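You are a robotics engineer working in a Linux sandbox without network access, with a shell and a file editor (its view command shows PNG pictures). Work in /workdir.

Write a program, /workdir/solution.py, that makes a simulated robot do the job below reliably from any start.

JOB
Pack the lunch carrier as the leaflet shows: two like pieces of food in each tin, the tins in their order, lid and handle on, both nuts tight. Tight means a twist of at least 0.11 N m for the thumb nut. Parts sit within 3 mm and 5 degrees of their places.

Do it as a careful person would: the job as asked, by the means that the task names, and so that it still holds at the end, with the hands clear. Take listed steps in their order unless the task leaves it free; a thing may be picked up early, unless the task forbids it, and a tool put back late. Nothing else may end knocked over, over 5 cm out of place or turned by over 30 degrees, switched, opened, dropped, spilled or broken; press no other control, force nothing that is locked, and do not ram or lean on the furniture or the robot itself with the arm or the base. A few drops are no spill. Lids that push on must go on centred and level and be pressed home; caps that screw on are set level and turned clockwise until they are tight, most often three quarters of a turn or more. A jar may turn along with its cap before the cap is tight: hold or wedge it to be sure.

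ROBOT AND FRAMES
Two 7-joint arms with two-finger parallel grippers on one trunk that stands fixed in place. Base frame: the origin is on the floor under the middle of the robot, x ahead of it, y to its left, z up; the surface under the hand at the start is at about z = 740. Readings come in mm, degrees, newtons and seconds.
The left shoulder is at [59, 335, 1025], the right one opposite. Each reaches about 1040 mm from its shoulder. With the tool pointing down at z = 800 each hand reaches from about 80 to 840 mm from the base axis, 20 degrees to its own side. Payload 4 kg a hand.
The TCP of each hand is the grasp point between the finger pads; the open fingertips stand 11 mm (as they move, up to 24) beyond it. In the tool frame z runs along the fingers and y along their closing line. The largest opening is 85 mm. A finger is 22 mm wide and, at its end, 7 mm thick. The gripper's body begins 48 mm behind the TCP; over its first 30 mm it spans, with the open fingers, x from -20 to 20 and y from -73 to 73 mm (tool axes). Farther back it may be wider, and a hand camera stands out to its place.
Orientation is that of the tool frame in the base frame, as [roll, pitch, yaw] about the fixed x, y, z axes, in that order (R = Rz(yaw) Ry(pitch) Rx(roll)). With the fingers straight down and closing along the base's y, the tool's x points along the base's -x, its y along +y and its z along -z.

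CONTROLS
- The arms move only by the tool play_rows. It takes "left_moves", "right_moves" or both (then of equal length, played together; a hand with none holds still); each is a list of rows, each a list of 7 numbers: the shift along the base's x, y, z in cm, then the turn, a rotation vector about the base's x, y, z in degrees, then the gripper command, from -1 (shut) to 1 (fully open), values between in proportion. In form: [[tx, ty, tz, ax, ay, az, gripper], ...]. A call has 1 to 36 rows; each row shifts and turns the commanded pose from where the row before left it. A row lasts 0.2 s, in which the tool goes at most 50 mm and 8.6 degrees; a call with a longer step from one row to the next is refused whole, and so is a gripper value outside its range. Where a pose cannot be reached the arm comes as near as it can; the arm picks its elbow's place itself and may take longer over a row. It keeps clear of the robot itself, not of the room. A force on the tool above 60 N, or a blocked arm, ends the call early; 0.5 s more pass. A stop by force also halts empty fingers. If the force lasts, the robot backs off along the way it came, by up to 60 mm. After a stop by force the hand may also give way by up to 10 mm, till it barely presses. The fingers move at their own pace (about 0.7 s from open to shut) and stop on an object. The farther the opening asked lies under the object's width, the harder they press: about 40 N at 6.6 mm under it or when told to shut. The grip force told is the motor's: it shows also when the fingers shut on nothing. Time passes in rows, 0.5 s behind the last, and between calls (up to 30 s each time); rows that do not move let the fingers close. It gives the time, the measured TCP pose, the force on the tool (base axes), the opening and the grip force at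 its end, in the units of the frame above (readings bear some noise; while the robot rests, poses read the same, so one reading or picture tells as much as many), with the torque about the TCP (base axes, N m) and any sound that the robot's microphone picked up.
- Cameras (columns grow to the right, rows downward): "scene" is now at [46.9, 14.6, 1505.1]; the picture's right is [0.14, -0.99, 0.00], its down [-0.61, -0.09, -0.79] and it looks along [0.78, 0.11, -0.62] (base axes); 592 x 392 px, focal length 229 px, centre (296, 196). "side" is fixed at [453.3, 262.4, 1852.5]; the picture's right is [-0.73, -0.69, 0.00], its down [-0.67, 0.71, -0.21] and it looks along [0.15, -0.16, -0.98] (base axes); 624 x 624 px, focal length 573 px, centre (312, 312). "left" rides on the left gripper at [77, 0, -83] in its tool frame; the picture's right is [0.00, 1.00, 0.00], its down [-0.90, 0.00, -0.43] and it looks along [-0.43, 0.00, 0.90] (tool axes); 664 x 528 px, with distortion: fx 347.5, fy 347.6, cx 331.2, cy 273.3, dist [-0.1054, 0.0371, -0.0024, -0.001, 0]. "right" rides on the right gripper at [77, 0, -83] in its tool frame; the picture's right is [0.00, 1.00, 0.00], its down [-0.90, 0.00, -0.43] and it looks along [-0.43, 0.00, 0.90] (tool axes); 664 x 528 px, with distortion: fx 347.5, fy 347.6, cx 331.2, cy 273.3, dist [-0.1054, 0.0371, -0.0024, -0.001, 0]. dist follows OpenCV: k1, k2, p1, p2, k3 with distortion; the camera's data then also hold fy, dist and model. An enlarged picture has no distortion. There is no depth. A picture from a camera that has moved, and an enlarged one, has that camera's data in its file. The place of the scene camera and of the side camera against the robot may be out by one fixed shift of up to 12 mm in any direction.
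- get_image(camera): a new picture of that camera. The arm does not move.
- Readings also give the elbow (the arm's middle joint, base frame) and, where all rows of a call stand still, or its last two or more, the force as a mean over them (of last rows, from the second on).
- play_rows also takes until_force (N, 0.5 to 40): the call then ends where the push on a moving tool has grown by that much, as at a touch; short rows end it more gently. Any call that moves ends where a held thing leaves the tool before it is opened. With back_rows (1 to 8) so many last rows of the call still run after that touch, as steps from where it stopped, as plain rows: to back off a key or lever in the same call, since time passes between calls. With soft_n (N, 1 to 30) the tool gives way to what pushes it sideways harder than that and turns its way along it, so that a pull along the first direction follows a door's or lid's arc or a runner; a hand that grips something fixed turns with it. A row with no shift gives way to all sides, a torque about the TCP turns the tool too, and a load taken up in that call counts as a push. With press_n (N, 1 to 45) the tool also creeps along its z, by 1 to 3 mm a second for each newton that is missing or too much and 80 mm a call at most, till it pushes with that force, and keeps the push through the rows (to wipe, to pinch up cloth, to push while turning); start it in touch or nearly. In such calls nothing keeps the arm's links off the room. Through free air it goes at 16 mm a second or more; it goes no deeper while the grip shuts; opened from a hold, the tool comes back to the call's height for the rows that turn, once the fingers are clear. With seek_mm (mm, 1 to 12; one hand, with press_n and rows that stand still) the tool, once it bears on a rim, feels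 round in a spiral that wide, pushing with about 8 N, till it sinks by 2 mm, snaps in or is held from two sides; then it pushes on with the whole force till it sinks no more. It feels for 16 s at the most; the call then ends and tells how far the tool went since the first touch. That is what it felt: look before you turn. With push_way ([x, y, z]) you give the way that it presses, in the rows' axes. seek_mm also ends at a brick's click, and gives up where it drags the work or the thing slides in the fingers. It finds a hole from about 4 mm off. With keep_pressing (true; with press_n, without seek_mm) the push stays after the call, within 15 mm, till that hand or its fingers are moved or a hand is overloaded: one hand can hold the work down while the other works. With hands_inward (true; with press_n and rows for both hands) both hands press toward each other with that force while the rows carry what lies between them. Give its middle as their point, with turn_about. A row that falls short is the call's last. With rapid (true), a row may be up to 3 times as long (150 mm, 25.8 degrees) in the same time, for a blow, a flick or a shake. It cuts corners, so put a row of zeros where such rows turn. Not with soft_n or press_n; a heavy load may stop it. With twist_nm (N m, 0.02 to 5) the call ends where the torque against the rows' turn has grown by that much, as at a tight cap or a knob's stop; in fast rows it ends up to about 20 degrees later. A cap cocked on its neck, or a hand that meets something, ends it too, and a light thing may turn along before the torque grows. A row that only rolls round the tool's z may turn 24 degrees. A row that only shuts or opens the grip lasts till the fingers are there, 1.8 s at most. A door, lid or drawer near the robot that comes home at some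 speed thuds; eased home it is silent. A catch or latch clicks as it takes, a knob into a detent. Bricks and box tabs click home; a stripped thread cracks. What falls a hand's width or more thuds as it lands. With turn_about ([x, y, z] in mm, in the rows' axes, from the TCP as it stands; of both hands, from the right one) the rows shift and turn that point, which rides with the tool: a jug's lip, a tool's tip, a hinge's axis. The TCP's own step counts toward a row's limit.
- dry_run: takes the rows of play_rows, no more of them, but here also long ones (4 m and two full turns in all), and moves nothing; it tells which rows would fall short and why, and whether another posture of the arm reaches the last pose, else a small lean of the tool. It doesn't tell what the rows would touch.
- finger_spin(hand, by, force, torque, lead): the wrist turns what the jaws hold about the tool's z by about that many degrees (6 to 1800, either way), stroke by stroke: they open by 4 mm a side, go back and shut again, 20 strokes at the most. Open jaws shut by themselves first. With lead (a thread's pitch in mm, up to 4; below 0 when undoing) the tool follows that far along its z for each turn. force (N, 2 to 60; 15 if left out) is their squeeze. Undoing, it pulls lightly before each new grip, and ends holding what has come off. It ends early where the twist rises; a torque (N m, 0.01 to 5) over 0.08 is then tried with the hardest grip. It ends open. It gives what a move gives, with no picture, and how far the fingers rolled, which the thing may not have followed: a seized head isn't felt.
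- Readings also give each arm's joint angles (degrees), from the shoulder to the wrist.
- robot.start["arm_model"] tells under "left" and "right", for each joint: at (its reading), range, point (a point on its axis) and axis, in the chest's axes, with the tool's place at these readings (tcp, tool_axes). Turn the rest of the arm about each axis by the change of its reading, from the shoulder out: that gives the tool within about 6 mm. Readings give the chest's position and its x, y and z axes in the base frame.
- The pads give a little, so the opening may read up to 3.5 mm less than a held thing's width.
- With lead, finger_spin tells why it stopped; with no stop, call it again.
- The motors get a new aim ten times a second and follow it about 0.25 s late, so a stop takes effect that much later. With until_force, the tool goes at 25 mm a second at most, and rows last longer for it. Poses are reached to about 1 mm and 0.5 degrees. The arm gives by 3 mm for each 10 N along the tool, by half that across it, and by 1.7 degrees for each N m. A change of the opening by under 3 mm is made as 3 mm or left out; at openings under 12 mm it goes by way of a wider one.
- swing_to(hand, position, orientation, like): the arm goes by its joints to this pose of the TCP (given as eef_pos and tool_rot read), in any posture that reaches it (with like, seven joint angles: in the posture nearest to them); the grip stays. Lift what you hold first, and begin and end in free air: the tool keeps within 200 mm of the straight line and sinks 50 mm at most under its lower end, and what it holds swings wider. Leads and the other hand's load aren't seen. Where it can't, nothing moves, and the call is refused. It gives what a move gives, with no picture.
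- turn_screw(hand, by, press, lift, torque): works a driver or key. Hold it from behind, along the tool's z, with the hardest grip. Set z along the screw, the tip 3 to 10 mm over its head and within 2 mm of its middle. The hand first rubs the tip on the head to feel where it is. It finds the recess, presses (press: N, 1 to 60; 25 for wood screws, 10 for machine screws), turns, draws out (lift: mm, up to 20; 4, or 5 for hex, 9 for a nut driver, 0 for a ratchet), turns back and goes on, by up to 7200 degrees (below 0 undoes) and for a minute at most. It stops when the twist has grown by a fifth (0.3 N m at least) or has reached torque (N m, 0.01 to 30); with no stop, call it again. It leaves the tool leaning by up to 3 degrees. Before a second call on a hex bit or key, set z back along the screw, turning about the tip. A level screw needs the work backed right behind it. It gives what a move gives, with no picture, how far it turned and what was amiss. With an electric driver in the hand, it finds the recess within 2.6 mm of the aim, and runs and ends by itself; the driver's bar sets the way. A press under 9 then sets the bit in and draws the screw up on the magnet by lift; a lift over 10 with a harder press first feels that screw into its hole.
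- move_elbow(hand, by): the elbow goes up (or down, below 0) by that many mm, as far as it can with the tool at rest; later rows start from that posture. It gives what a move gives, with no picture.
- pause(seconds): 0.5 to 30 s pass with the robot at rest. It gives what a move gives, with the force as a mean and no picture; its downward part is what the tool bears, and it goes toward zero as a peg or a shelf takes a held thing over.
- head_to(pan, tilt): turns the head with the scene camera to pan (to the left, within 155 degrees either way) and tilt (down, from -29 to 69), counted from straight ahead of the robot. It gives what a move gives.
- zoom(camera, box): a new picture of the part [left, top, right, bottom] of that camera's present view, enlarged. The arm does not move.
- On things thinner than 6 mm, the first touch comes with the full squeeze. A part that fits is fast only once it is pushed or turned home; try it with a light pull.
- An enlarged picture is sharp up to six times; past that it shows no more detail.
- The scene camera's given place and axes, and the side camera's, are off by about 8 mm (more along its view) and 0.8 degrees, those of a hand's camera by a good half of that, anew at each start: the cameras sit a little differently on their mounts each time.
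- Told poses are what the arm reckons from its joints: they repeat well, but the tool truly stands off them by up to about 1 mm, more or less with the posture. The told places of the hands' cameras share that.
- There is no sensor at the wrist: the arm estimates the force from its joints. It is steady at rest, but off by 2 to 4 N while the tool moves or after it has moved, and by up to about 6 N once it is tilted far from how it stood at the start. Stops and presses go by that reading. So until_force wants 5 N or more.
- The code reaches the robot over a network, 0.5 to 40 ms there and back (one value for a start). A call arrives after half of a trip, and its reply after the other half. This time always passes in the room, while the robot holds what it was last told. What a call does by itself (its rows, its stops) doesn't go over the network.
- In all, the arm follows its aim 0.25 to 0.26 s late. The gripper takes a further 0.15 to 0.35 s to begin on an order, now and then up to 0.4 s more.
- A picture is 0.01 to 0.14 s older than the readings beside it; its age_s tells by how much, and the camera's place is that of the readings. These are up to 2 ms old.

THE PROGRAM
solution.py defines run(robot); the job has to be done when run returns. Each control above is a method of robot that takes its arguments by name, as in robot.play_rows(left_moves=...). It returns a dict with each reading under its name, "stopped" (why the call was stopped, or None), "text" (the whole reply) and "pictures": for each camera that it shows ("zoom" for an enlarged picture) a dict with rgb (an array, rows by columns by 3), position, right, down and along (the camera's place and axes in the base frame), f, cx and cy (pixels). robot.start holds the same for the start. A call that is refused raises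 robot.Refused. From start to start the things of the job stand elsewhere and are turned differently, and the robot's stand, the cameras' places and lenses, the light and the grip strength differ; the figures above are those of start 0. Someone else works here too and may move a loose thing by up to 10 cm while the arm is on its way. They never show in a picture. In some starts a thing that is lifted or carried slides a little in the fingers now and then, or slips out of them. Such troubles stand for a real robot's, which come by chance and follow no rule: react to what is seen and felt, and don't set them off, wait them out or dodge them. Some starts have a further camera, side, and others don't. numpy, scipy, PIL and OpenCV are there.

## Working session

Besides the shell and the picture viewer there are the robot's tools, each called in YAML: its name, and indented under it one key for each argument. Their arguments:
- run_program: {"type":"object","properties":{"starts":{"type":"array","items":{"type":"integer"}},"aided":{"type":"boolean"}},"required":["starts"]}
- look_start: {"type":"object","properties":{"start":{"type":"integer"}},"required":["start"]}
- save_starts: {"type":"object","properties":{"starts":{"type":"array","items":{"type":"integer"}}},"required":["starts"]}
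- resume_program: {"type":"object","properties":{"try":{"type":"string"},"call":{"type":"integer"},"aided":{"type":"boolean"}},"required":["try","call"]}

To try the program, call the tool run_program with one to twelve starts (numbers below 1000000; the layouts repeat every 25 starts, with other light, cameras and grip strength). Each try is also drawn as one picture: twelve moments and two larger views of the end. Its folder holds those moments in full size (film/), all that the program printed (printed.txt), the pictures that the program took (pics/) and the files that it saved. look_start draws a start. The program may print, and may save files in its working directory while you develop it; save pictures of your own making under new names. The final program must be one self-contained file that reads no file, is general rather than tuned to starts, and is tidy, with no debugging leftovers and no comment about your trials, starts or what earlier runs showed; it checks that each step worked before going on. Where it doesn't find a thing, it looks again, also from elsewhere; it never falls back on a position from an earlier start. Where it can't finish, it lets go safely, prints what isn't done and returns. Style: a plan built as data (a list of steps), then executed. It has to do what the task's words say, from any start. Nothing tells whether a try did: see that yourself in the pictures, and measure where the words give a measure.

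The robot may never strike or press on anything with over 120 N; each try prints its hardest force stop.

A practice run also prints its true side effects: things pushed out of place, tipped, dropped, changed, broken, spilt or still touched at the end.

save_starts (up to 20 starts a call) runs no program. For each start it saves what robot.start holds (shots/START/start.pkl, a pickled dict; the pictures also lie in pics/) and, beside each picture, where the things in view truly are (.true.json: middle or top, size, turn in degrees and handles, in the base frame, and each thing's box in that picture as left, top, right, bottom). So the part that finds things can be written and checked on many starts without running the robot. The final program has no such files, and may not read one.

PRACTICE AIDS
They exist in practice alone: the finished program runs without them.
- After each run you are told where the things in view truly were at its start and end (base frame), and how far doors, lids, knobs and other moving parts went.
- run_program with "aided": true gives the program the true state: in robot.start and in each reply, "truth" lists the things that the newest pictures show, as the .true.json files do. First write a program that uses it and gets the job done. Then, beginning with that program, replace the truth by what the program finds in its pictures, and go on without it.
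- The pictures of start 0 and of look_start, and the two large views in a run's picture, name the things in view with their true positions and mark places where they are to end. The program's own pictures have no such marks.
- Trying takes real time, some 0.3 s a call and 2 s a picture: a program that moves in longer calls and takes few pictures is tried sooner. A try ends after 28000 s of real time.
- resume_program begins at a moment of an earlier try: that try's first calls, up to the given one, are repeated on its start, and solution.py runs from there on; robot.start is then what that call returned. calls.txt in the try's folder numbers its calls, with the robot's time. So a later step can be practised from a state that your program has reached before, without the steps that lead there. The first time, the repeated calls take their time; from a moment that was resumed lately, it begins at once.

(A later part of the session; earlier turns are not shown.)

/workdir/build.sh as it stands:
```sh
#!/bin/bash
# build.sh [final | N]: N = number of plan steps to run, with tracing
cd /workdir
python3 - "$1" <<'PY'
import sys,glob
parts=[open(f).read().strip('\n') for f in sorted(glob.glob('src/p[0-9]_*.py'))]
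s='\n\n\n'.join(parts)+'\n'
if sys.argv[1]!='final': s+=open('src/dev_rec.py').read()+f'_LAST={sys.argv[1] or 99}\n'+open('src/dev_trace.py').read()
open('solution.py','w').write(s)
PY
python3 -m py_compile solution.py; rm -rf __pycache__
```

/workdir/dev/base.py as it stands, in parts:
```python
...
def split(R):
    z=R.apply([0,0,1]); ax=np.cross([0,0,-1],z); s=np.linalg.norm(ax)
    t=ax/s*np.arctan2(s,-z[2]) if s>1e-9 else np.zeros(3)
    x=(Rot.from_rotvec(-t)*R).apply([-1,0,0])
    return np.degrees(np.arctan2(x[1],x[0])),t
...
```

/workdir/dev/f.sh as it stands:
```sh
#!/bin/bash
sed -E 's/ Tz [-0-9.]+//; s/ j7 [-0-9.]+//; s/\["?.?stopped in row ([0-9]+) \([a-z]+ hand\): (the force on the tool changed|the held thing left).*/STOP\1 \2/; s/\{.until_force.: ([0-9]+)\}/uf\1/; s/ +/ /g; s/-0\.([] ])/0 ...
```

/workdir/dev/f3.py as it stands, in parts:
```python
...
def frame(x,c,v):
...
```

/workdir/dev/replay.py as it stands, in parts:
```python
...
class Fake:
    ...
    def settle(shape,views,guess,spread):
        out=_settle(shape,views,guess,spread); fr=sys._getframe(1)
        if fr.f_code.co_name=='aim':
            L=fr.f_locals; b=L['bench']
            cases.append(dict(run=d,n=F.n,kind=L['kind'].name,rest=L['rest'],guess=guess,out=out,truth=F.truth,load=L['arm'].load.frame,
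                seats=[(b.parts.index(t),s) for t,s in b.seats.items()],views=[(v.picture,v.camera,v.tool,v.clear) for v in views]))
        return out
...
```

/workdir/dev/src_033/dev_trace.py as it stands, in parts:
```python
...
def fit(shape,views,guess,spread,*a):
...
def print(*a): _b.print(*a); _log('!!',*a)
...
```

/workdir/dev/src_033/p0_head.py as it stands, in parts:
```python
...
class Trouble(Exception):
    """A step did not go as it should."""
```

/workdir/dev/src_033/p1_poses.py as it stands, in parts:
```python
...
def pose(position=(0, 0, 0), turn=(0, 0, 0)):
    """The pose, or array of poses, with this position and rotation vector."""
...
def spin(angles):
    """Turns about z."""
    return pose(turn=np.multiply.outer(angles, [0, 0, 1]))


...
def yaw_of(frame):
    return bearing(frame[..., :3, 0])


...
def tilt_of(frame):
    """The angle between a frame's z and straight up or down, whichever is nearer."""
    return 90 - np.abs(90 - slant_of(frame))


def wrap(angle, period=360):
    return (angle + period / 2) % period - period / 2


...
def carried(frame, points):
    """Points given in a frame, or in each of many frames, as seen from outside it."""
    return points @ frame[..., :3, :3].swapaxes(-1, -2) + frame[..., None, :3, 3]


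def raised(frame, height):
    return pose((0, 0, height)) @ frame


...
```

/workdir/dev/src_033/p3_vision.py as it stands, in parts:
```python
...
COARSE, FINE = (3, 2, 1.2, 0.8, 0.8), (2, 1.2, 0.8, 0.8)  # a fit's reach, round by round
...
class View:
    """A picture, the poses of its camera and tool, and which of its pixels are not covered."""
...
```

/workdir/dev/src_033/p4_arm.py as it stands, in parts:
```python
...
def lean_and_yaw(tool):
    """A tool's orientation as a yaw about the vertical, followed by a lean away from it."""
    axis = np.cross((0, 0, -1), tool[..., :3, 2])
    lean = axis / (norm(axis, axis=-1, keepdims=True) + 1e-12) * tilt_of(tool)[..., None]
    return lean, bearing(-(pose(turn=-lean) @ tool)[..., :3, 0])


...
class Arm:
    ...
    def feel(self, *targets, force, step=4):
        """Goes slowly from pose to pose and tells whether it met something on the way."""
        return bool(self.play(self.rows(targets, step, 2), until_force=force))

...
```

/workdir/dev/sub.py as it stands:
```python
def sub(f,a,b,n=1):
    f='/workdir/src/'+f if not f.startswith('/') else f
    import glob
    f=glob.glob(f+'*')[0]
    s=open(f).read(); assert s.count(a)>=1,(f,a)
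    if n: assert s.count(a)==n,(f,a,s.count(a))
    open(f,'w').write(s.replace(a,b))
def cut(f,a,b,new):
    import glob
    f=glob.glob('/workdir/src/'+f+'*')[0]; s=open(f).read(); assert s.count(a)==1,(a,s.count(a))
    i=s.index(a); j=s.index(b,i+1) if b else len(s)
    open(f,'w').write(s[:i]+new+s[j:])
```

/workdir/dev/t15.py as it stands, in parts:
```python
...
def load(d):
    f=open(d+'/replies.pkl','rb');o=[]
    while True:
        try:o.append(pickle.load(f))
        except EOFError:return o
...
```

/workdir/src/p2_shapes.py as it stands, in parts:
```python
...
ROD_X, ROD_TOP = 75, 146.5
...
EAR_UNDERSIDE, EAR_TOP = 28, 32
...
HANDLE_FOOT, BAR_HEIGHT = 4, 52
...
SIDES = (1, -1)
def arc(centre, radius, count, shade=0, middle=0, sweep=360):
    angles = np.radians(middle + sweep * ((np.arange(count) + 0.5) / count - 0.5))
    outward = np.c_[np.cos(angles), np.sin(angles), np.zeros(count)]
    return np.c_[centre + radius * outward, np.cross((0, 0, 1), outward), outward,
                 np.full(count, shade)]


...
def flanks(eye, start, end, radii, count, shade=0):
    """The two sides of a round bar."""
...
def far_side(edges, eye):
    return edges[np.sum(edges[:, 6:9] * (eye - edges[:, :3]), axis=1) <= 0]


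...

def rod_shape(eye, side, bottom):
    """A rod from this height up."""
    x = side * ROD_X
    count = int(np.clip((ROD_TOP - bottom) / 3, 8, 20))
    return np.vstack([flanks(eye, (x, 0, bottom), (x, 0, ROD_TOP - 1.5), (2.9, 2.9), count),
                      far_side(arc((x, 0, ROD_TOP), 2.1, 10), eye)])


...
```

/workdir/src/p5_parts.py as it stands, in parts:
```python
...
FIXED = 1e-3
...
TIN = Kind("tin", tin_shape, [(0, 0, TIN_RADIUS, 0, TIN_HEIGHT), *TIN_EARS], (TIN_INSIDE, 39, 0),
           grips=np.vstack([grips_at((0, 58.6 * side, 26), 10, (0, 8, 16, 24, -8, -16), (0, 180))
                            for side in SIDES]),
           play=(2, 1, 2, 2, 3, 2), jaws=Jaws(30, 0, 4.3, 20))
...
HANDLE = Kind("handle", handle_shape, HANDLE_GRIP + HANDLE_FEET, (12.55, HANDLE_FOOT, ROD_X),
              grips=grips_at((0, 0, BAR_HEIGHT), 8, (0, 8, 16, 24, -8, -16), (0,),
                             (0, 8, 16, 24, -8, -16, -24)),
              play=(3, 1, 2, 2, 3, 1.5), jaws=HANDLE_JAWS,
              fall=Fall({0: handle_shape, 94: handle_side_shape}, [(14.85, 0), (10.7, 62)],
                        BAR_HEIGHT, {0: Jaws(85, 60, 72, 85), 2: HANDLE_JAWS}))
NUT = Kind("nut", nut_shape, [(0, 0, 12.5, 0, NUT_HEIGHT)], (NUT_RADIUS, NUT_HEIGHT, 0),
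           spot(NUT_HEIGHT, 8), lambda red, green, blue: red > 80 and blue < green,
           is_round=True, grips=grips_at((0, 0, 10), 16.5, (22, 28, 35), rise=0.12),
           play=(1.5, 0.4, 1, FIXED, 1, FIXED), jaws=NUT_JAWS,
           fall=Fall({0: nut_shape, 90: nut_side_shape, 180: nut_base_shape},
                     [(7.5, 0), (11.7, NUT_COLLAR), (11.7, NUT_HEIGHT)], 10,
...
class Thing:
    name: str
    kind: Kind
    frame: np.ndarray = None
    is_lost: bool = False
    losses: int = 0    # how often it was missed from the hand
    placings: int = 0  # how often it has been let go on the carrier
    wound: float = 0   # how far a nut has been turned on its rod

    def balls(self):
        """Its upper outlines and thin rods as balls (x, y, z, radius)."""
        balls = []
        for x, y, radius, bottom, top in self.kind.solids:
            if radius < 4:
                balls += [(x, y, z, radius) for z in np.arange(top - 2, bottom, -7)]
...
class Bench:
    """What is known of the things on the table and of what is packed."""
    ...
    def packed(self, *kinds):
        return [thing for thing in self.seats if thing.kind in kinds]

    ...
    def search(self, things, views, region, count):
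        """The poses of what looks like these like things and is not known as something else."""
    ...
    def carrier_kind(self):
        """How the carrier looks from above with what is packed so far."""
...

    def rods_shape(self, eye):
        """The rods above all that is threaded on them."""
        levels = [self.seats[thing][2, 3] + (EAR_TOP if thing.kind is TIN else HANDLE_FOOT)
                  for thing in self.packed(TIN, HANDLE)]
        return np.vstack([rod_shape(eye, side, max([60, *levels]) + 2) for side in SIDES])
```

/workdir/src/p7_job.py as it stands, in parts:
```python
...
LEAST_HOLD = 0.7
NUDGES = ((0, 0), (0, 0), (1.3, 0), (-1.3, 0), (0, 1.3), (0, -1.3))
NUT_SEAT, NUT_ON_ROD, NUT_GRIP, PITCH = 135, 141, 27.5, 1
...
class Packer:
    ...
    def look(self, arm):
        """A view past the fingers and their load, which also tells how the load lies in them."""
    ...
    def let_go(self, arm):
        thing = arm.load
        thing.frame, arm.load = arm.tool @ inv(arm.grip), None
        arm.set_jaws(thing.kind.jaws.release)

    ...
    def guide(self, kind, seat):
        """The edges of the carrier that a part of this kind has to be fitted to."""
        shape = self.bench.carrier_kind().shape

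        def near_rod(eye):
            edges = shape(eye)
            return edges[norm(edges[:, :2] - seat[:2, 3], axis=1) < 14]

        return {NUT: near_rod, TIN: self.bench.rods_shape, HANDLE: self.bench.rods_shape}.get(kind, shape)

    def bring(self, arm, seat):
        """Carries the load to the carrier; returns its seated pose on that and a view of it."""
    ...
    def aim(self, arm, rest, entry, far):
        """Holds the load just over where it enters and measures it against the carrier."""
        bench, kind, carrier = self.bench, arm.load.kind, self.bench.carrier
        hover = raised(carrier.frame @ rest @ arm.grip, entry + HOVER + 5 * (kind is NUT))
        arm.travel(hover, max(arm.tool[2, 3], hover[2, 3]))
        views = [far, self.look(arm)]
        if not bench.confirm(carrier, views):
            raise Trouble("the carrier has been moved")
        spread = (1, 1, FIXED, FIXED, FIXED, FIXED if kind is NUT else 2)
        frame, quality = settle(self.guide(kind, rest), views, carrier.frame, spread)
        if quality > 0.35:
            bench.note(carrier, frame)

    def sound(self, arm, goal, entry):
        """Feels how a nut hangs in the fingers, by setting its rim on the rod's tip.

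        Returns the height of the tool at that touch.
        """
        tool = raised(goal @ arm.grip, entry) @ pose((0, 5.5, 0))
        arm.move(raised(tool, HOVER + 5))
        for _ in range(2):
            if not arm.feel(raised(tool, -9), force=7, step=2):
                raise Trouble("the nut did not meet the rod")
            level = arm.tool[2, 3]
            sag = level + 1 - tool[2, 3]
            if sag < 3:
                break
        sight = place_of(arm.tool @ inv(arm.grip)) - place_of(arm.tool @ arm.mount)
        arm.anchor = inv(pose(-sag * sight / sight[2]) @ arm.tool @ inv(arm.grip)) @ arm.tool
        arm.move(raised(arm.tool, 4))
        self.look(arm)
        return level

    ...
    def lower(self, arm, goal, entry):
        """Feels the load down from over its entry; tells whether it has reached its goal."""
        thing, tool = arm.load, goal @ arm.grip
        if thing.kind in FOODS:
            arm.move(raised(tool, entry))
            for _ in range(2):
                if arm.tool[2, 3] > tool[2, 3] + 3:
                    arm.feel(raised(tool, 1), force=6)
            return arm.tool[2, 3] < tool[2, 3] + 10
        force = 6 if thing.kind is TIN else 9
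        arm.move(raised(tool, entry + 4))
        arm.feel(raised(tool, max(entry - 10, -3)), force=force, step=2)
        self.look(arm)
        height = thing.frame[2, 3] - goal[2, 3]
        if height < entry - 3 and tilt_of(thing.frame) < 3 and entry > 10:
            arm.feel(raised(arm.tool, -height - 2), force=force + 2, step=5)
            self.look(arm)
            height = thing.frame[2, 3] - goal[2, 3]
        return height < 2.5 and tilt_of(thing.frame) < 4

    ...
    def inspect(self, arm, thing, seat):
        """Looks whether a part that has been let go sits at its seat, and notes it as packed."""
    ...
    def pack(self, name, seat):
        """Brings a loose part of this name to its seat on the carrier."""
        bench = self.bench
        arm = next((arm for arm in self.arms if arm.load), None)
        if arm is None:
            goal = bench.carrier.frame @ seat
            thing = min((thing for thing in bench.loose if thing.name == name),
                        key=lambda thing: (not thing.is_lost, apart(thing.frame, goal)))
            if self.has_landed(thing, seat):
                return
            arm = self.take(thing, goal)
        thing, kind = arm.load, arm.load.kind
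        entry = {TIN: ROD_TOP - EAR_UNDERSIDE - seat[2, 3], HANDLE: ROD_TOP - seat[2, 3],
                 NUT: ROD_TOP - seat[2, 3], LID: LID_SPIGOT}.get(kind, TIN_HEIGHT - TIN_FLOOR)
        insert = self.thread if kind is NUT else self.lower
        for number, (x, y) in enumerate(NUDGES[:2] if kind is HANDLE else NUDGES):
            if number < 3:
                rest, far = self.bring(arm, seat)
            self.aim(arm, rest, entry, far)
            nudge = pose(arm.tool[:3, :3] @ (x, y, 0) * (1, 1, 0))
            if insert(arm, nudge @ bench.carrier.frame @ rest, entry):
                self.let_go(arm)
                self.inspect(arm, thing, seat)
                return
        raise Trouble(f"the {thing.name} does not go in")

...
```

```bash
cd /workdir && export OMP_NUM_THREADS=1 && sleep 200; grep -c "^034" /tmp/replay.log; cat > dev/t52.py <<'EOF'
from off import *
import off
def cases(kinds):
    for f in sorted(glob.glob('/tmp/aim_*.pkl')):
        for c in pickle.load(open(f,'rb')):
            if c['kind'] in kinds:
                b=Bench(); b.carrier.frame=c['guess']
                for i,s in c['seats']: b.seats[b.parts[i]]=s
                vs=[]
                for pic,cam,tool,clear in c['views']: v=View(pic,cam,tool); v.clear=clear; vs.append(v)
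                t=[t for t in c['truth'] if 'frame' in t['name']]
                if t: yield c,b,vs,pose((*t[0]['centre'][:2],740),(0,0,t[0]['yaw']+180*(abs(wrap(t[0]['yaw']-yaw_of(c['guess'])))>90)))
TIPS=np.array([[75,0,146.5],[-75,0,146.5]])
def err(f,T): return (carried(inv(T)@f,TIPS)-TIPS)[:,:2]
def rods(b,ntip,nfl,top=None):
    levels=[b.seats[t][2,3]+(EAR_TOP if t.kind is TIN else HANDLE_FOOT) for t in b.packed(TIN,HANDLE)]; bottom=max([60,*levels])+2
    if top: bottom=max(bottom,top)
    def shape(eye):
        return np.vstack([np.vstack([flanks(eye,(x,0,bottom),(x,0,ROD_TOP-1.5),(2.9,2.9),nfl),far_side(arc((x,0,ROD_TOP),2.1,ntip),eye)]) for x in (75,-75)])
    return shape
F=FIXED
VAR={'guess':lambda c,b,v:c['guess'],'now':lambda c,b,v:c['out'][0],
 'fit1/.5':lambda c,b,v:fit(b.rods_shape,v,c['guess'],(1,1,F,F,F,.5),FINE)[0],
 'fit1/.5 t30':lambda c,b,v:fit(rods(b,30,12),v,c['guess'],(1,1,F,F,F,.5),FINE)[0],
 'fit1/1 t40 c':lambda c,b,v:fit(rods(b,40,12),v,c['guess'],(1,1,F,F,F,1))[0],
 'fit1/.3 t30':lambda c,b,v:fit(rods(b,30,12),v,c['guess'],(1,1,F,F,F,.3),FINE)[0],
 'set t30':lambda c,b,v:settle(rods(b,30,12),v,c['guess'],(1,1,F,F,F,.5))[0],
 'set t30 y2':lambda c,b,v:settle(rods(b,30,12),v,c['guess'],(1,1,F,F,F,2))[0],
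}
if __name__=='__main__':
  E={k:[] for k in VAR}; tags=[]
  for c,b,vs,T in cases(('tin','handle')):
    tags.append((c['run'][-2:],c['n'],c['kind'],len(c['seats'])))
    for k,f in VAR.items(): E[k].append(err(f(c,b,vs),T))
  for k,e in E.items():
    e=np.array(e); m=norm(e,axis=2).max(1); print(f'{k:14}',len(e),'rms x,y',np.sqrt((e**2).mean((0,1))),'pct',np.percentile(m,[50,80,95,100]),[tags[i][:2] for i in np.argsort(-m)[:5]])
EOF
cd dev && python3 t52.py
```

```text
12
guess          60 rms x,y [0.88 1.26] pct [1.47 1.98 2.53 5.66] [('77', 273), ('77', 268), ('80', 307), ('84', 147), ('79', 345)]
now            60 rms x,y [0.57 1.4 ] pct [1.04 1.48 4.6  7.3 ] [('77', 268), ('77', 246), ('77', 273), ('74', 40), ('81', 340)]
fit1/.5        60 rms x,y [0.65 1.18] pct [1.14 1.52 2.03 6.45] [('77', 273), ('77', 268), ('77', 316), ('77', 285), ('80', 307)]
fit1/.5 t30    60 rms x,y [0.66 1.14] pct [1.04 1.51 2.23 6.31] [('77', 273), ('77', 268), ('77', 316), ('75', 147), ('77', 285)]
fit1/1 t40 c   60 rms x,y [0.6  1.14] pct [0.98 1.35 2.31 6.4 ] [('77', 273), ('77', 268), ('74', 347), ('75', 147), ('77', 316)]
fit1/.3 t30    60 rms x,y [0.65 1.15] pct [1.1  1.53 2.13 6.27] [('77', 273), ('77', 268), ('77', 316), ('75', 147), ('80', 307)]
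set t30        60 rms x,y [0.53 1.07] pct [0.93 1.3  2.03 5.87] [('77', 273), ('77', 268), ('77', 316), ('78', 340), ('74', 40)]
set t30 y2     60 rms x,y [0.63 1.41] pct [0.95 1.35 5.06 7.26] [('74', 247), ('77', 273), ('77', 268), ('77', 246), ('74', 40)]
```

```bash
cd /workdir && export OMP_NUM_THREADS=1 && cat > dev/t53.py <<'EOF'
from t52 import *
def S(nt,nf,sp,top=None): return lambda c,b,v:settle(rods(b,nt,nf,top),v,c['guess'],sp)[0]
VAR={'now':VAR['now'],'t30 f12 .5':S(30,12,(1,1,F,F,F,.5)),'t30 f20 .5':S(30,20,(1,1,F,F,F,.5)),'t20 f12 .5':S(20,12,(1,1,F,F,F,.5)),'t30 f12 .3':S(30,12,(1,1,F,F,F,.3)),'t30 f12 .9':S(30,12,(1,1,F,F,F,.9)),
 't50 f12 .5':S(50,12,(1,1,F,F,F,.5)),'t30 f12 .5 top110':S(30,12,(1,1,F,F,F,.5),110),'t30 f12 .5 z':S(30,12,(1,1,.5,F,F,.5)),'t30 f12 2':S(30,12,(2,2,F,F,F,.5))}
E={k:[] for k in VAR}; tags=[]
for c,b,vs,T in cases(('tin','handle')):
    if c['run'][-2:]=='77' and c['n'] in(268,273): continue
    tags.append((c['run'][-2:],c['n'],c['kind'],len(c['seats'])))
    for k,f in VAR.items(): E[k].append(err(f(c,b,vs),T))
for k,e in E.items():
    e=np.array(e); m=norm(e,axis=2).max(1); print(f'{k:18}',len(e),'rms x,y',np.sqrt((e**2).mean((0,1))),'pct',np.percentile(m,[50,80,95,100]),[tags[i][:2] for i in np.argsort(-m)[:4]])
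print('nuts')
def near(b,c,ntip,rad=14):
    shape=b.carrier_kind().shape; s=c['rest']
    def f(eye):
        e=shape(eye); e=e[norm(e[:,:2]-s[:2,3],axis=1)<rad]
        return np.vstack([e,far_side(arc((75*np.sign(s[0,3]),0,ROD_TOP),2.1,ntip),eye)]) if ntip else e
    return f
def N(nt,rad,sp=(1,1,F,F,F,F)): return lambda c,b,v:settle(near(b,c,nt,rad),v,c['guess'],sp)[0]
VAR={'guess':lambda c,b,v:c['guess'],'now':VAR['now'],'t20':N(20,14),'t20 r3.5':N(20,3.5),'t0 r3.5':N(0,3.5),'t40':N(40,14)}
E={k:[] for k in VAR}
for c,b,vs,T in cases(('nut',)):
    i=int(c['rest'][0,3]<0); ty=lean_and_yaw(vs[1].tool)[1]
    for k,f in VAR.items():
        fr=f(c,b,vs); d=carried(fr,TIPS)[i]-carried(T,TIPS)[i]; E[k].append((spin(-ty)[:3,:3]@d)[:2])
for k,e in E.items():
    e=np.array(e); m=norm(e,axis=1); print(f'{k:18}',len(e),'mean',e.mean(0),'sd',e.std(0),'pct',np.percentile(m,[50,80,95,100]))
EOF
cd dev && python3 t53.py
```

```text
now                58 rms x,y [0.57 1.11] pct [1.01 1.46 3.48 4.68] [('77', 246), ('74', 40), ('81', 340), ('77', 238)]
t30 f12 .5         58 rms x,y [0.54 0.68] pct [0.92 1.15 1.51 2.22] [('77', 316), ('78', 340), ('74', 40), ('83', 40)]
t30 f20 .5         58 rms x,y [0.55 0.7 ] pct [0.92 1.24 1.53 2.21] [('77', 316), ('78', 340), ('74', 48), ('74', 40)]
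t20 f12 .5         58 rms x,y [0.54 0.7 ] pct [0.91 1.16 1.54 2.18] [('77', 316), ('78', 340), ('74', 48), ('74', 40)]
t30 f12 .3         58 rms x,y [0.53 0.71] pct [0.92 1.25 1.53 2.2 ] [('77', 316), ('78', 340), ('74', 40), ('74', 48)]
t30 f12 .9         58 rms x,y [0.55 0.68] pct [0.94 1.16 1.51 2.23] [('77', 316), ('78', 340), ('74', 40), ('83', 40)]
t50 f12 .5         58 rms x,y [0.54 0.66] pct [0.92 1.14 1.52 2.24] [('77', 316), ('78', 340), ('74', 40), ('83', 40)]
t30 f12 .5 top110  58 rms x,y [0.53 0.69] pct [0.91 1.27 1.55 2.16] [('77', 316), ('78', 340), ('74', 40), ('75', 147)]
t30 f12 .5 z       58 rms x,y [0.55 0.68] pct [0.93 1.12 1.52 2.25] [('77', 316), ('78', 340), ('74', 40), ('74', 48)]
t30 f12 2          58 rms x,y [0.62 0.66] pct [0.91 1.2  1.51 2.83] [('77', 316), ('78', 340), ('74', 40), ('83', 40)]
nuts
guess              33 mean [-0.31 -0.01] sd [0.68 0.82] pct [1.05 1.49 1.65 1.75]
now                33 mean [-0.26 -0.08] sd [0.75 0.82] pct [0.97 1.44 1.97 2.01]
t20                33 mean [ 0.04 -0.08] sd [0.89 0.81] pct [0.97 1.55 2.11 2.44]
t20 r3.5           33 mean [ 0.11 -0.14] sd [1.24 0.83] pct [1.15 1.79 2.87 3.28]
t0 r3.5            33 mean [ 0.19 -0.31] sd [1.24 1.1 ] pct [1.24 1.7  3.34 3.43]
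t40                33 mean [ 0.14 -0.06] sd [0.9  0.81] pct [0.94 1.5  2.44 2.78]
```

```bash
cd /workdir && cat > dev/t54.py <<'EOF'
import re,glob,numpy as np
num=r'\[([^\]]*)\]'
V=lambda s:np.array(re.findall(r'-?\d+\.?\d*',s),float)
out={'tin':[],'handle':[]}
for f in sorted(glob.glob('/workdir/runs/03[34]_*/log.txt')):
    L=open(f).read().split('\n')
    for i,l in enumerate(L):
        if 'aim rods_s' in l:
            j=[k for k in range(i,i+5) if 'until_force' in L[k]]
            if not j: continue
            j=j[0]; z0=V(re.findall(num,L[j-1])[0])[2]; z1=V(re.findall(num,L[j])[0])[2]
            a,b=L[j+1],L[j+2]
            if 'look' not in b: continue
            q=[float(re.search(r' q(-?[\d.]+)',x).group(1)) for x in (a,b)]; t=[float(re.search(r' t([\d.]+)',x).group(1)) for x in (a,b)]
            k=int(q[1]>q[0]+.03); tt=re.search(r'ttilt (\d+)',b)
            out['tin' if 'tin' in a else 'handle'].append(f"{f[-10:-8]}:{z0-z1:.0f}{'!' if 'stopped' in L[j] else ''} q{q[k]:.2f} t{t[k]:.0f}/{tt and tt.group(1)}")
for k,v in out.items(): print(k,' | '.join(v))
EOF
python3 dev/t54.py
```

```text
tin 62:14 q0.85 t0/0 | 62:14 q0.86 t0/0 | 62:9! q0.88 t5/4 | 62:13 q0.84 t0/0 | 63:13 q0.79 t0/1 | 63:14 q0.82 t0/0 | 63:13 q0.74 t0/0 | 64:14 q0.79 t0/0 | 64:12 q0.81 t0/0 | 64:12 q0.88 t0/1 | 65:14 q0.79 t0/1 | 65:15 q0.85 t0/1 | 65:14 q0.86 t0/0 | 66:15 q0.86 t0/0 | 66:13 q0.90 t0/0 | 66:14 q0.88 t0/0 | 67:15 q0.85 t1/1 | 67:15 q0.84 t0/0 | 67:13 q0.75 t0/0 | 68:15 q0.77 t1/1 | 68:14 q0.76 t0/0 | 68:15 q0.70 t0/1 | 69:7! q0.88 t1/1 | 69:7! q0.89 t1/1 | 69:14 q0.85 t0/0 | 69:13 q0.76 t0/1 | 69:14 q0.80 t0/0 | 70:16 q0.78 t0/0 | 70:14 q0.84 t0/0 | 70:14 q0.76 t0/0 | 71:15 q0.85 t0/0 | 71:13 q0.81 t0/0 | 71:15 q0.83 t0/0 | 72:13 q0.77 t0/0 | 72:15 q0.83 t0/0 | 72:14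 q0.83 t0/0 | 73:14 q0.83 t0/0 | 73:14 q0.85 t0/0 | 73:14 q0.78 t0/0 | 74:12 q0.85 t5/6 | 74:14 q0.86 t0/1 | 74:14 q0.79 t0/0 | 74:14 q0.83 t0/0 | 75:14 q0.86 t0/0 | 75:15 q0.83 t0/1 | 75:13 q0.83 t0/1 | 76:14 q0.83 t0/0 | 76:13 q0.85 t0/0 | 76:14 q0.88 t0/0 | 77:13 q0.85 t0/0 | 77:16 q0.86 t0/0 | 77:11! q0.81 t5/5 | 77:9! q0.68 t1/4 | 77:7! q0.74 t1/3 | 77:10 q0.62 t1/5 | 77:4! q0.90 t1/1 | 77:9! q0.81 t1/2 | 77:5! q0.81 t1/1 | 77:5! q0.81 t0/1 | 77:5! q0.82 t1/1 | 77:4! q0.84 t1/1 | 77:13 q0.91 t5/6 | 77:13 q0.89 t0/0 | 78:12 q0.83 t0/0 | 78:14 q0.88 t0/0 | 78:16 q0.90 t0/1 | 79:15 q0.84 t0/0 | 79:15 q0.86 t0/0 | 79:13 q0.81 t0/0 | 80:14 q0.83 t0/0 | 80:15 q0.77 t0/0 | 80:15 q0.76 t0/0 | 81:14 q0.82 t0/0 | 81:14 q0.91 t0/0 | 81:13 q0.84 t0/1 | 82:14 q0.85 t0/0 | 82:13 q0.85 t0/0 | 82:14 q0.82 t0/0 | 83:14 q0.83 t0/0 | 83:14 q0.90 t0/0 | 83:14 q0.90 t0/0 | 84:14 q0.86 t0/0 | 84:14 q0.83 t0/0 | 84:15 q0.90 t0/0 | 85:14 q0.80 t0/0 | 85:13 q0.83 t0/0 | 85:15 q0.81 t0/0
handle 62:5! q0.64 t6/4 | 62:11 q0.62 t2/6 | 62:7! q0.63 t5/7 | 62:0! q0.77 t1/4 | 62:6 q0.68 t4/6 | 62:12 q0.63 t1/2 | 63:14 q0.74 t0/0 | 64:13 q0.71 t0/1 | 65:15 q0.69 t2/1 | 66:15 q0.73 t1/1 | 68:13 q0.79 t0/0 | 69:10 q0.67 t4/5 | 69:8 q0.71 t5/5 | 69:1! q0.77 t1/3 | 69:14 q0.72 t0/1 | 70:14 q0.79 t1/1 | 71:14 q0.88 t0/0 | 72:15 q0.81 t3/3 | 73:13 q0.87 t0/1 | 74:14 q0.80 t0/0 | 75:15 q0.81 t0/0 | 76:15 q0.85 t1/1 | 77:14 q0.84 t1/1 | 78:15 q0.84 t0/1 | 79:14 q0.76 t0/1 | 80:14 q0.75 t0/1 | 81:14 q0.74 t1/1 | 82:15 q0.71 t0/1 | 83:16 q0.68 t1/1 | 84:14 q0.81 t0/0 | 85:13 q0.76 t0/1
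```

```bash
cd /workdir && cat > /tmp/e3.py <<'EOF'
exec(open('/workdir/dev/sub.py').read())
sub('p2','def rod_shape(eye, side, bottom):\n    """A rod from this height up."""','def rod_shape(eye, side, bottom, tip_weight=1):\n    """A rod from this height up."""')
sub('p2','far_side(arc((x, 0, ROD_TOP), 2.1, 10), eye)','far_side(arc((x, 0, ROD_TOP), 2.1, 10 * tip_weight), eye)')
sub('p5','def rods_shape(self, eye):','def rods_shape(self, eye, tip_weight=1):')
sub('p5','''        return np.vstack([rod_shape(eye, side, max([60, *levels]) + 2) for side in SIDES])''','''        bottom = max([60, *levels]) + 2
        return np.vstack([rod_shape(eye, side, bottom, tip_weight) for side in SIDES])''')
sub('p5','''    placings: int = 0  # how often''','''    misses: int = 0    # how often it did not go in
    placings: int = 0  # how often''')
sub('p7','''        return {NUT: near_rod, TIN: self.bench.rods_shape, HANDLE: self.bench.rods_shape}.get(kind, shape)''','''        def rods_shape(eye):
            return self.bench.rods_shape(eye, tip_weight=3)

        return {NUT: near_rod, TIN: rods_shape, HANDLE: rods_shape}.get(kind, shape)''')
sub('p7','FIXED if kind is NUT else 2)','FIXED if kind is NUT else 0.5)')
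sub('p7','sag = level + 1 - tool[2, 3]','sag = level + 0.4 - tool[2, 3]')
sub('p7','NUDGES = ((0, 0), (0, 0), (1.3, 0), (-1.3, 0),','NUDGES = ((0, 0), (0, 0), (-1.3, 0), (1.3, 0),')
cut('p7','        arm.feel(raised(tool, max(entry - 10, -3))','        return height < 2.5','''        entered = raised(tool, max(entry - 10, -3))
        is_free = not arm.feel(entered, force=force, step=2) and arm.tool[2, 3] < entered[2, 3] + 3
        self.look(arm)
        height = thing.frame[2, 3] - goal[2, 3]
        if is_free and tilt_of(thing.frame) < 3.5 and entry > 10:
            arm.feel(raised(arm.tool, -height - 2), force=force + 2, step=5)
            self.look(arm)
            height = thing.frame[2, 3] - goal[2, 3]
''')
cut('p7','        for number, (x, y) in enumerate(NUDGES','        raise Trouble(f"the {thing.name} does not go in")','''        for _ in range(len(NUDGES) if kind is NUT else 2):
            rest, far = self.bring(arm, seat)
            self.aim(arm, rest, entry, far)
            nudge = pose(arm.tool[:3, :2] @ NUDGES[thing.misses % len(NUDGES)] * (1, 1, 0))
            if insert(arm, nudge @ bench.carrier.frame @ rest, entry):
                self.let_go(arm)
                self.inspect(arm, thing, seat)
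                return
            thing.misses += 1
''')
EOF
python3 /tmp/e3.py; ./build.sh; L=runs/034_start82/log.txt; (sed -n 460,477p $L; echo; sed -n 779,794p $L; echo; sed -n 856,909p $L | grep -v "^  #.* n[0-9]* .*g 8[45]\| n2 " ) | dev/f.sh 175
```

```text
 #328 l 478.4 n12 [791.1 135. 812.9] [179.8 -22. 0.2] [ 0.3 1.1 -1.1] g 42.4 0.2 
 approach nut_sh v1 q0.85 [797.2 134.7 740. ] y180.0 t0.0 d[0.7 0.2 0 ][0 0 0] | err [ 0.2 -0.3 0 ] yaw -59.0 ttilt 0
 approach nut_sh v2 q0.90 [797.5 134.7 740. ] y180.0 t0.0 d[-0.2 -0.1 0 ][ 0 0 0] | err [ 0.5 -0.3 0 ] yaw -59.0 ttilt 0
 #330 l 481.4 n12 [792.1 134.8 769. ] [-179.7 -22. -0.3] [ 0.4 0.5 -0.4] g 42.4 0.2 uf7 
 #331 l 483.1 n2 [792.1 134.8 769. ] [-179.8 -22. -0.2] [ 0.5 0.5 -0.3] g 23.2 22.1 
 #332 l 483.9 n1 [792.1 134.8 769. ] [-179.8 -22. -0.2] [ 0.5 0.5 -0.5] g 23.2 22.6 
 #333 l 484.6 n1 [792.1 134.8 769. ] [-179.8 -22. -0.2] [ 0.6 0.5 -0.4] g 23.2 22.7 
 #334 l 485.4 n1 [792.1 134.8 769. ] [-179.8 -22. -0.2] [ 0.4 0.5 -0.4] g 23.2 22.5 
 #335 l 486.7 n4 [791.8 134.9 793.5] [-179.8 -22. -0.2] [ 0.2 0.4 -1.8] g 23.2 22.3 
 look nut_sh v1 q0.64 [798.1 134.9 764.7] y-179.9 t0.2 d[-0.9 0 0.2][0 -0.2 0 ] | err [ 0.1 -0.1 0.2] yaw -67.9 ttilt 0
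 look nut_sh v1 q0.71 [798.3 135. 767.2] y-179.9 t1.9 d[ 0.2 0 -0.2][0. 0.1 0 ] | err [ 0.6 0 2.7] yaw -67.9 ttilt 0
 #337 l 488.6 n25 [790.5 134.2 979.5] [-179.9 -21.9 -0.3] [ 0.4 1.5 -2.3] g 18.1 0.1 ['heard: thud', 'stopped in row 7 (left hand): the held thing left the tool; the commanded
!! pack the nut: the left arm stopped in row 7 (left hand): the held thing left the tool; the commanded pose is now the measured one
 #338 l 489.6 n2 [790.8 134.4 980.2] [-179.8 -22.1 -0.2] [ 0.1 1.7 -1.8] g 18.1 0.0 
 look nut_sh v1 q0.12 [794.9 134.4 951.4] y-180.0 t0.2 d[1.3 0 0.2][0 0.1 0 ] | err [-91.1 -3.6 211.4] yaw -72.0 ttilt 0
 look nut_sh v1 q0.21 [793.6 134.4 953.9] y-180.0 t5.1 d[-0.1 0 -0.1][0 0 0.] | err [-93.1 -3.6 213.9] yaw -72.0 ttilt 0
 #340 l 490.8 n3 [ 789.7 133.9 1029.7] [-179.8 -22.1 -0.3] [ 1. 0 -1.4] g 18.1 0.0 
 #341 l 494.4 n0 [ 429.9 479.6 1020.5] [-180. -0.1 0 ] [ 0 0.5 -1.3] g 18.1 0.0 

 approach nut_sh v2 q0.94 [493.9 48.5 740. ] y135.0 t0.0 d[-0.1 0 0. ][0 0 0] | err [-0.1 -0.5 0 ] yaw 39.0 ttilt 0
 #582 l 801.1 n12 [488.9 52.6 768.1] [179.7 -21.8 -44.9] [ 1.1 1.1 -0.3] g 42.4 0.1 uf7 
 #583 l 803.0 n2 [488.9 52.6 768. ] [179.7 -21.8 -44.9] [ 1.1 1.1 -0.2] g 24.8 27.9 
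 #584 l 803.7 n1 [488.9 52.6 768. ] [179.7 -21.8 -44.9] [ 1. 1.1 -0.3] g 24.8 28.4 
 #585 l 804.5 n1 [488.9 52.6 768. ] [179.7 -21.8 -44.9] [ 1.1 1.1 -0.2] g 24.8 27.8 
 #586 l 805.2 n1 [488.9 52.6 768. ] [179.7 -21.8 -44.9] [ 1. 1.1 -0.2] g 24.8 28.2 
 #587 l 806.5 n4 [488.7 52.5 792.4] [179.7 -21.8 -45. ] [ 0.3 0.8 -0.5] g 24.8 28.2 
 look nut_sh v1 q0.90 [493. 48.2 764.8] y135.0 t0.2 d[0.3 0.1 0.4][0 -0.1 0 ] | err [0 0.2 0.3] yaw 39.0 ttilt 0
 look nut_sh v1 q0.92 [493.9 47.3 767.8] y135.0 t1.9 d[-0.1 0.1 0 ][0 0 0.] | err [ 0.7 -0.5 3.3] yaw 39.0 ttilt 0
 #589 l 808.1 n22 [488.1 52.7 914. ] [180. -21.6 -45.1] [ 0.5 1.2 -0.7] g 18.4 0.0 STOP5 the held thing left
!! pack the nut: the left arm stopped in row 5 (left hand): the held thing left the tool; the commanded pose is now the measured one
 #590 l 809.4 n4 [488. 53.2 979.8] [-179.9 -21.6 -45.1] [ 1. 0.8 -0.1] g 18.4 0.1 
 look nut_sh v1 q-0.03 [492.6 48.9 951.8] y135.1 t0.5 d[0 0 0.1][ 0 0 0] | err [-146.4 -127.2 76.8] yaw 42.1 ttilt 0
 look nut_sh v1 q0.08 [495.9 45.6 946.1] y135.1 t3.8 d[ 0.4 0 0.1][ 0 0. 0] | err [-143.5 -130.1 71. ] yaw 42.1 ttilt 0
 #592 l 810.7 n3 [ 488.6 52.8 1029.8] [-179.9 -21.6 -45.1] [ 0.2 2.4 -0.8] g 18.4 0.2 
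 #593 l 816.0 n0 [ 430.2 480.3 1020.4] [-180. 0.1 -0.1] [ 0.1 0.3 -2.2] g 18.4 0.1 

 #670 r 979.2 n7 [ 627.4 -234.4 999.1] [-179.9 -21.9 14.9] [0.9 0.5 0.8] g 42.4 0.1 
 follow nut_sh v1 q0.97 [ 699.5 -214.7 740. ] y-0.0 t0.0 d[-0.1 0.2 0 ][ 0 0 0] | err [-0.5 0.3 0 ] yaw 67.0 ttilt 0
 #672 r 982.3 n12 [ 693.3 -215.9 813. ] [179.7 -21.9 15.1] [1.7 0.6 0.9] g 42.4 0.0 
 approach nut_sh v1 q0.81 [ 700.1 -214.9 740. ] y-165.0 t0.0 d[-0.5 0.3 0 ][ 0 0 0] | err [ 0.1 0.1 0 ] yaw 82.0 ttilt 0
 approach nut_sh v2 q0.89 [ 699.9 -214.9 740. ] y-165.0 t0.0 d[ 0.1 -0.1 0 ][ 0 0 0] | err [-0.1 0.1 0 ] yaw 82.0 ttilt 0
 #674 r 985.3 n12 [ 694.9 -216.6 767.7] [-179.9 -21.9 14.9] [-0.1 0.6 0.5] g 42.4 0.1 uf7 
 #676 r 988.1 n1 [ 694.9 -216.6 767.9] [-179.9 -21.9 14.9] [0. 0.5 0.6] g 24.8 27.8 
 #677 r 988.8 n1 [ 694.9 -216.6 767.9] [-179.9 -21.9 14.9] [-0.1 0.4 0.6] g 24.8 28.4 
 #678 r 989.6 n1 [ 694.9 -216.6 767.9] [-179.9 -21.9 14.9] [-0.2 0.5 0.6] g 24.8 28.1 
 #679 r 990.9 n4 [ 694.5 -216.5 793. ] [-179.9 -21.9 14.9] [1.1 0.4 0.5] g 24.8 28.0 
 look nut_sh v1 q0.69 [ 700.1 -214.9 765.4] y-164.9 t0.2 d[-0.5 0 0.2][ 0 -0.2 0 ] | err [0.2 0.1 0.4] yaw 82.1 ttilt 0
 look nut_sh v1 q0.72 [ 702. -214.4 768.7] y-164.9 t3.3 d[ 0.1 0 -0.3][0. 0.2 0 ] | err [1.6 0.5 3.7] yaw 82.1 ttilt 0
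 #681 r 992.8 n18 [ 694.9 -216.2 964. ] [-180. -22.1 14.9] [-0.1 -0.6 1.1] g 18.1 0.0 ['heard: thud', 'stopped in row 6 (right hand): the held thing left the tool; the command
!! pack the nut: the right arm stopped in row 6 (right hand): the held thing left the tool; the commanded pose is now the measured one
 look nut_sh v1 q0.06 [ 701.9 -214.2 951. ] y-164.9 t0.1 d[-1.7 0.1 -0.3][0 -0.2 0 ] 
 look nut_sh v1 q0.21 [ 708.7 -212.3 949.2] y-164.9 t5.2 d[0.1 0 0.1][0 0 0] 
 #684 r 995.0 n3 [ 695.3 -216.1 1030.2] [-179.9 -22. 14.9] [ 0.9 -0.3 1.8] g 18.1 0.0 
 #685 r 996.9 n0 [ 449.9 -380.2 1020.1] [-179.9 -0.1 0.1] [ 1.3 -0.1 1.6] g 18.1 0.0 
== pack the nut #685 t996.9 cpu85
 #686 r 999.3 n9 [ 592.1 -342.6 1019.9] [179.9 -20. 10.2] [ 0.9 -0.2 1.1] g 18.1 0.1 
 #688 r 1001.9 n10 [ 761.5 -275.8 1019.8] [179.9 -20. 10.2] [ 1. -0.2 -0.1] g 18.1 0.1 
 #690 r 1004.5 n10 [ 695.7 -105.3 1020.3] [179.9 -20. 10.2] [1. 0.2 0.8] g 18.1 0.1 
 #692 r 1007.1 n10 [ 524.1 -173. 1019.6] [-179.6 -20. 10.4] [2.8 0.4 1.1] g 18.1 0.1 
XX rummage nut #693 [(0.93, 640, -146, 748, 180), (0.74, 640, -146, 748, 0), (0.64, 638, -144, 752, 90)] true None
 #694 r 1011.9 n8 [ 550. -269.3 979.2] [-179.9 -19.9 17.4] [0. 0.1 1.2] g 18.1 0.0 
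 #696 r 1014.3 n9 [ 684.5 -194.6 978.9] [179.6 -20. 17.9] [0.9 0.1 0.5] g 18.1 0.0 
 #698 r 1016.7 n9 [611. -60.5 978.9] [-179.8 -20.1 17.6] [ 1.3 -0.2 0.5] g 18.1 0.0 
 #700 r 1019.1 n9 [ 474.8 -134.3 979.3] [179.9 -20. 17.8] [1. 0 0.8] g 18.1 0.2 
XX rummage nut #701 [(0.96, 640, -146, 748, 180), (0.79, 640, -146, 748, 0), (0.6, 639, -146, 752, 90)] true None
XX turn #701 r w24 -45 tw-85 -> 62 tw-18 [ 685. -215. 762.] left 73
 #702 r 1037.7 n3 [ 474.5 -134.6 1030.2] [179.9 -20. 17.8] [ 0.3 -0.6 -0.1] g 18.1 0.0 
 #703 r 1040.1 n0 [ 450.2 -380.1 1020.3] [-179.8 -0.2 0.1] [2. 1. 0.9] g 18.1 0.1 
 #704 r 1045.9 n24 [ 640.6 -157.8 806.2] [-180. 45.2 -89.8] [ 0.9 -0.1 0.5] g 42.1 0.0 
 #705 r 1048.6 n11 [ 640.7 -157.4 767. ] [179.8 45.2 -90.3] [ 0.2 -0.8 3.6] g 42.1 0.5 uf7 
 #707 r 1055.1 n1 [ 640.6 -157.8 767.9] [179.7 45.2 -91. ] [-1.5 -1.7 5.3] g 29.7 28.7 
 #708 r 1055.8 n1 [ 640.6 -157.8 767.9] [179.7 45.2 -91. ] [-1.4 -1.6 5.4] g 29.7 29.1 
 #709 r 1056.6 n1 [ 640.6 -157.8 767.9] [179.7 45.2 -91. ] [-1.4 -1.7 5.4] g 29.7 28.8 
 #712 r 1064.8 n1 [ 640.4 -158. 768. ] [179.6 45.3 -91.6] [-0.9 -1.1 2. ] g 28.9 28.4 
 #713 r 1065.6 n1 [ 640.4 -158. 768. ] [179.6 45.3 -91.6] [-1. -1.1 1.9] g 28.9 28.9 
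 #714 r 1066.3 n1 [ 640.4 -158. 768. ] [179.6 45.3 -91.6] [-0.8 -1.1 1.6] g 28.9 29.3 
 #717 r 1074.1 n1 [ 640.5 -158.1 767.9] [179.5 45.3 -91.4] [-1.1 -1.2 0.6] g 28.4 29.1 
 #718 r 1074.9 n1 [ 640.5 -158.1 767.9] [179.5 45.3 -91.4] [-1.1 -1.3 0.4] g 28.4 28.7 
 #719 r 1075.6 n1 [ 640.5 -158.1 767.9] [179.5 45.3 -91.4] [-1. -1.2 0.6] g 28.4 29.1 
!! pack the nut: the fingers did not close on the nut
 #721 r 1079.3 n9 [ 640.2 -157.1 1028.6] [179.9 45.1 -90.1] [ 0.2 -1. 0.2] g 42.1 0.1 
 #722 r 1084.1 n0 [ 449.8 -380. 1020.3] [-180. -0.2 -0.3] [1.6 0.4 1.2] g 42.1 0.1 
```

```bash
cd /workdir && cat > dev/t55.py <<'EOF'
import sys,glob,numpy as np
sys.path.insert(0,'dev')
from scr import load,wrap
for d in sorted(glob.glob(f'runs/{sys.argv[1]}*')):
    R=load(d.split('/')[-1]); last=None; out=[]
    for n,name,k,o in R:
        for t in (o.get('truth') or []) if name=='get_image' else []:
            if 'platter' in t['name']:
                p=np.r_[t['centre'][:2],t['yaw']]
                if last is not None and np.abs(p-last).max()>2: out.append((ln,n,(p-last).tolist()))
                last=p; ln=n
    if out: print(d,out)
EOF
python3 dev/t55.py 03; sed -n 910,945p runs/034_start82/log.txt | grep "XX\|!!" | cut -c1-160
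```

```text
runs/034_start82 [(680, 758, [-5.0, 54.0, 13.0])]
XX  rummage nut #730 [(0.93, 642, -145, 748, 180), (0.77, 641, -145, 748, 0), (0.64, 644, -145, 752, 90)] true None
XX  rummage nut #738 [(0.94, 642, -145, 748, 180), (0.77, 642, -145, 748, 0), (0.61, 641, -146, 752, 90)] true None
XX  turn #738 r w24 -45 tw-86 -> 62 tw-18 [ 685. -215.  762.] left 73
XX  rummage nut #764 [(0.87, 647, -73, 748, 180), (0.68, 647, -73, 748, 0), (0.59, 647, -74, 752, 90)] true ([648.0, -72.0, 748.0], 180)
```

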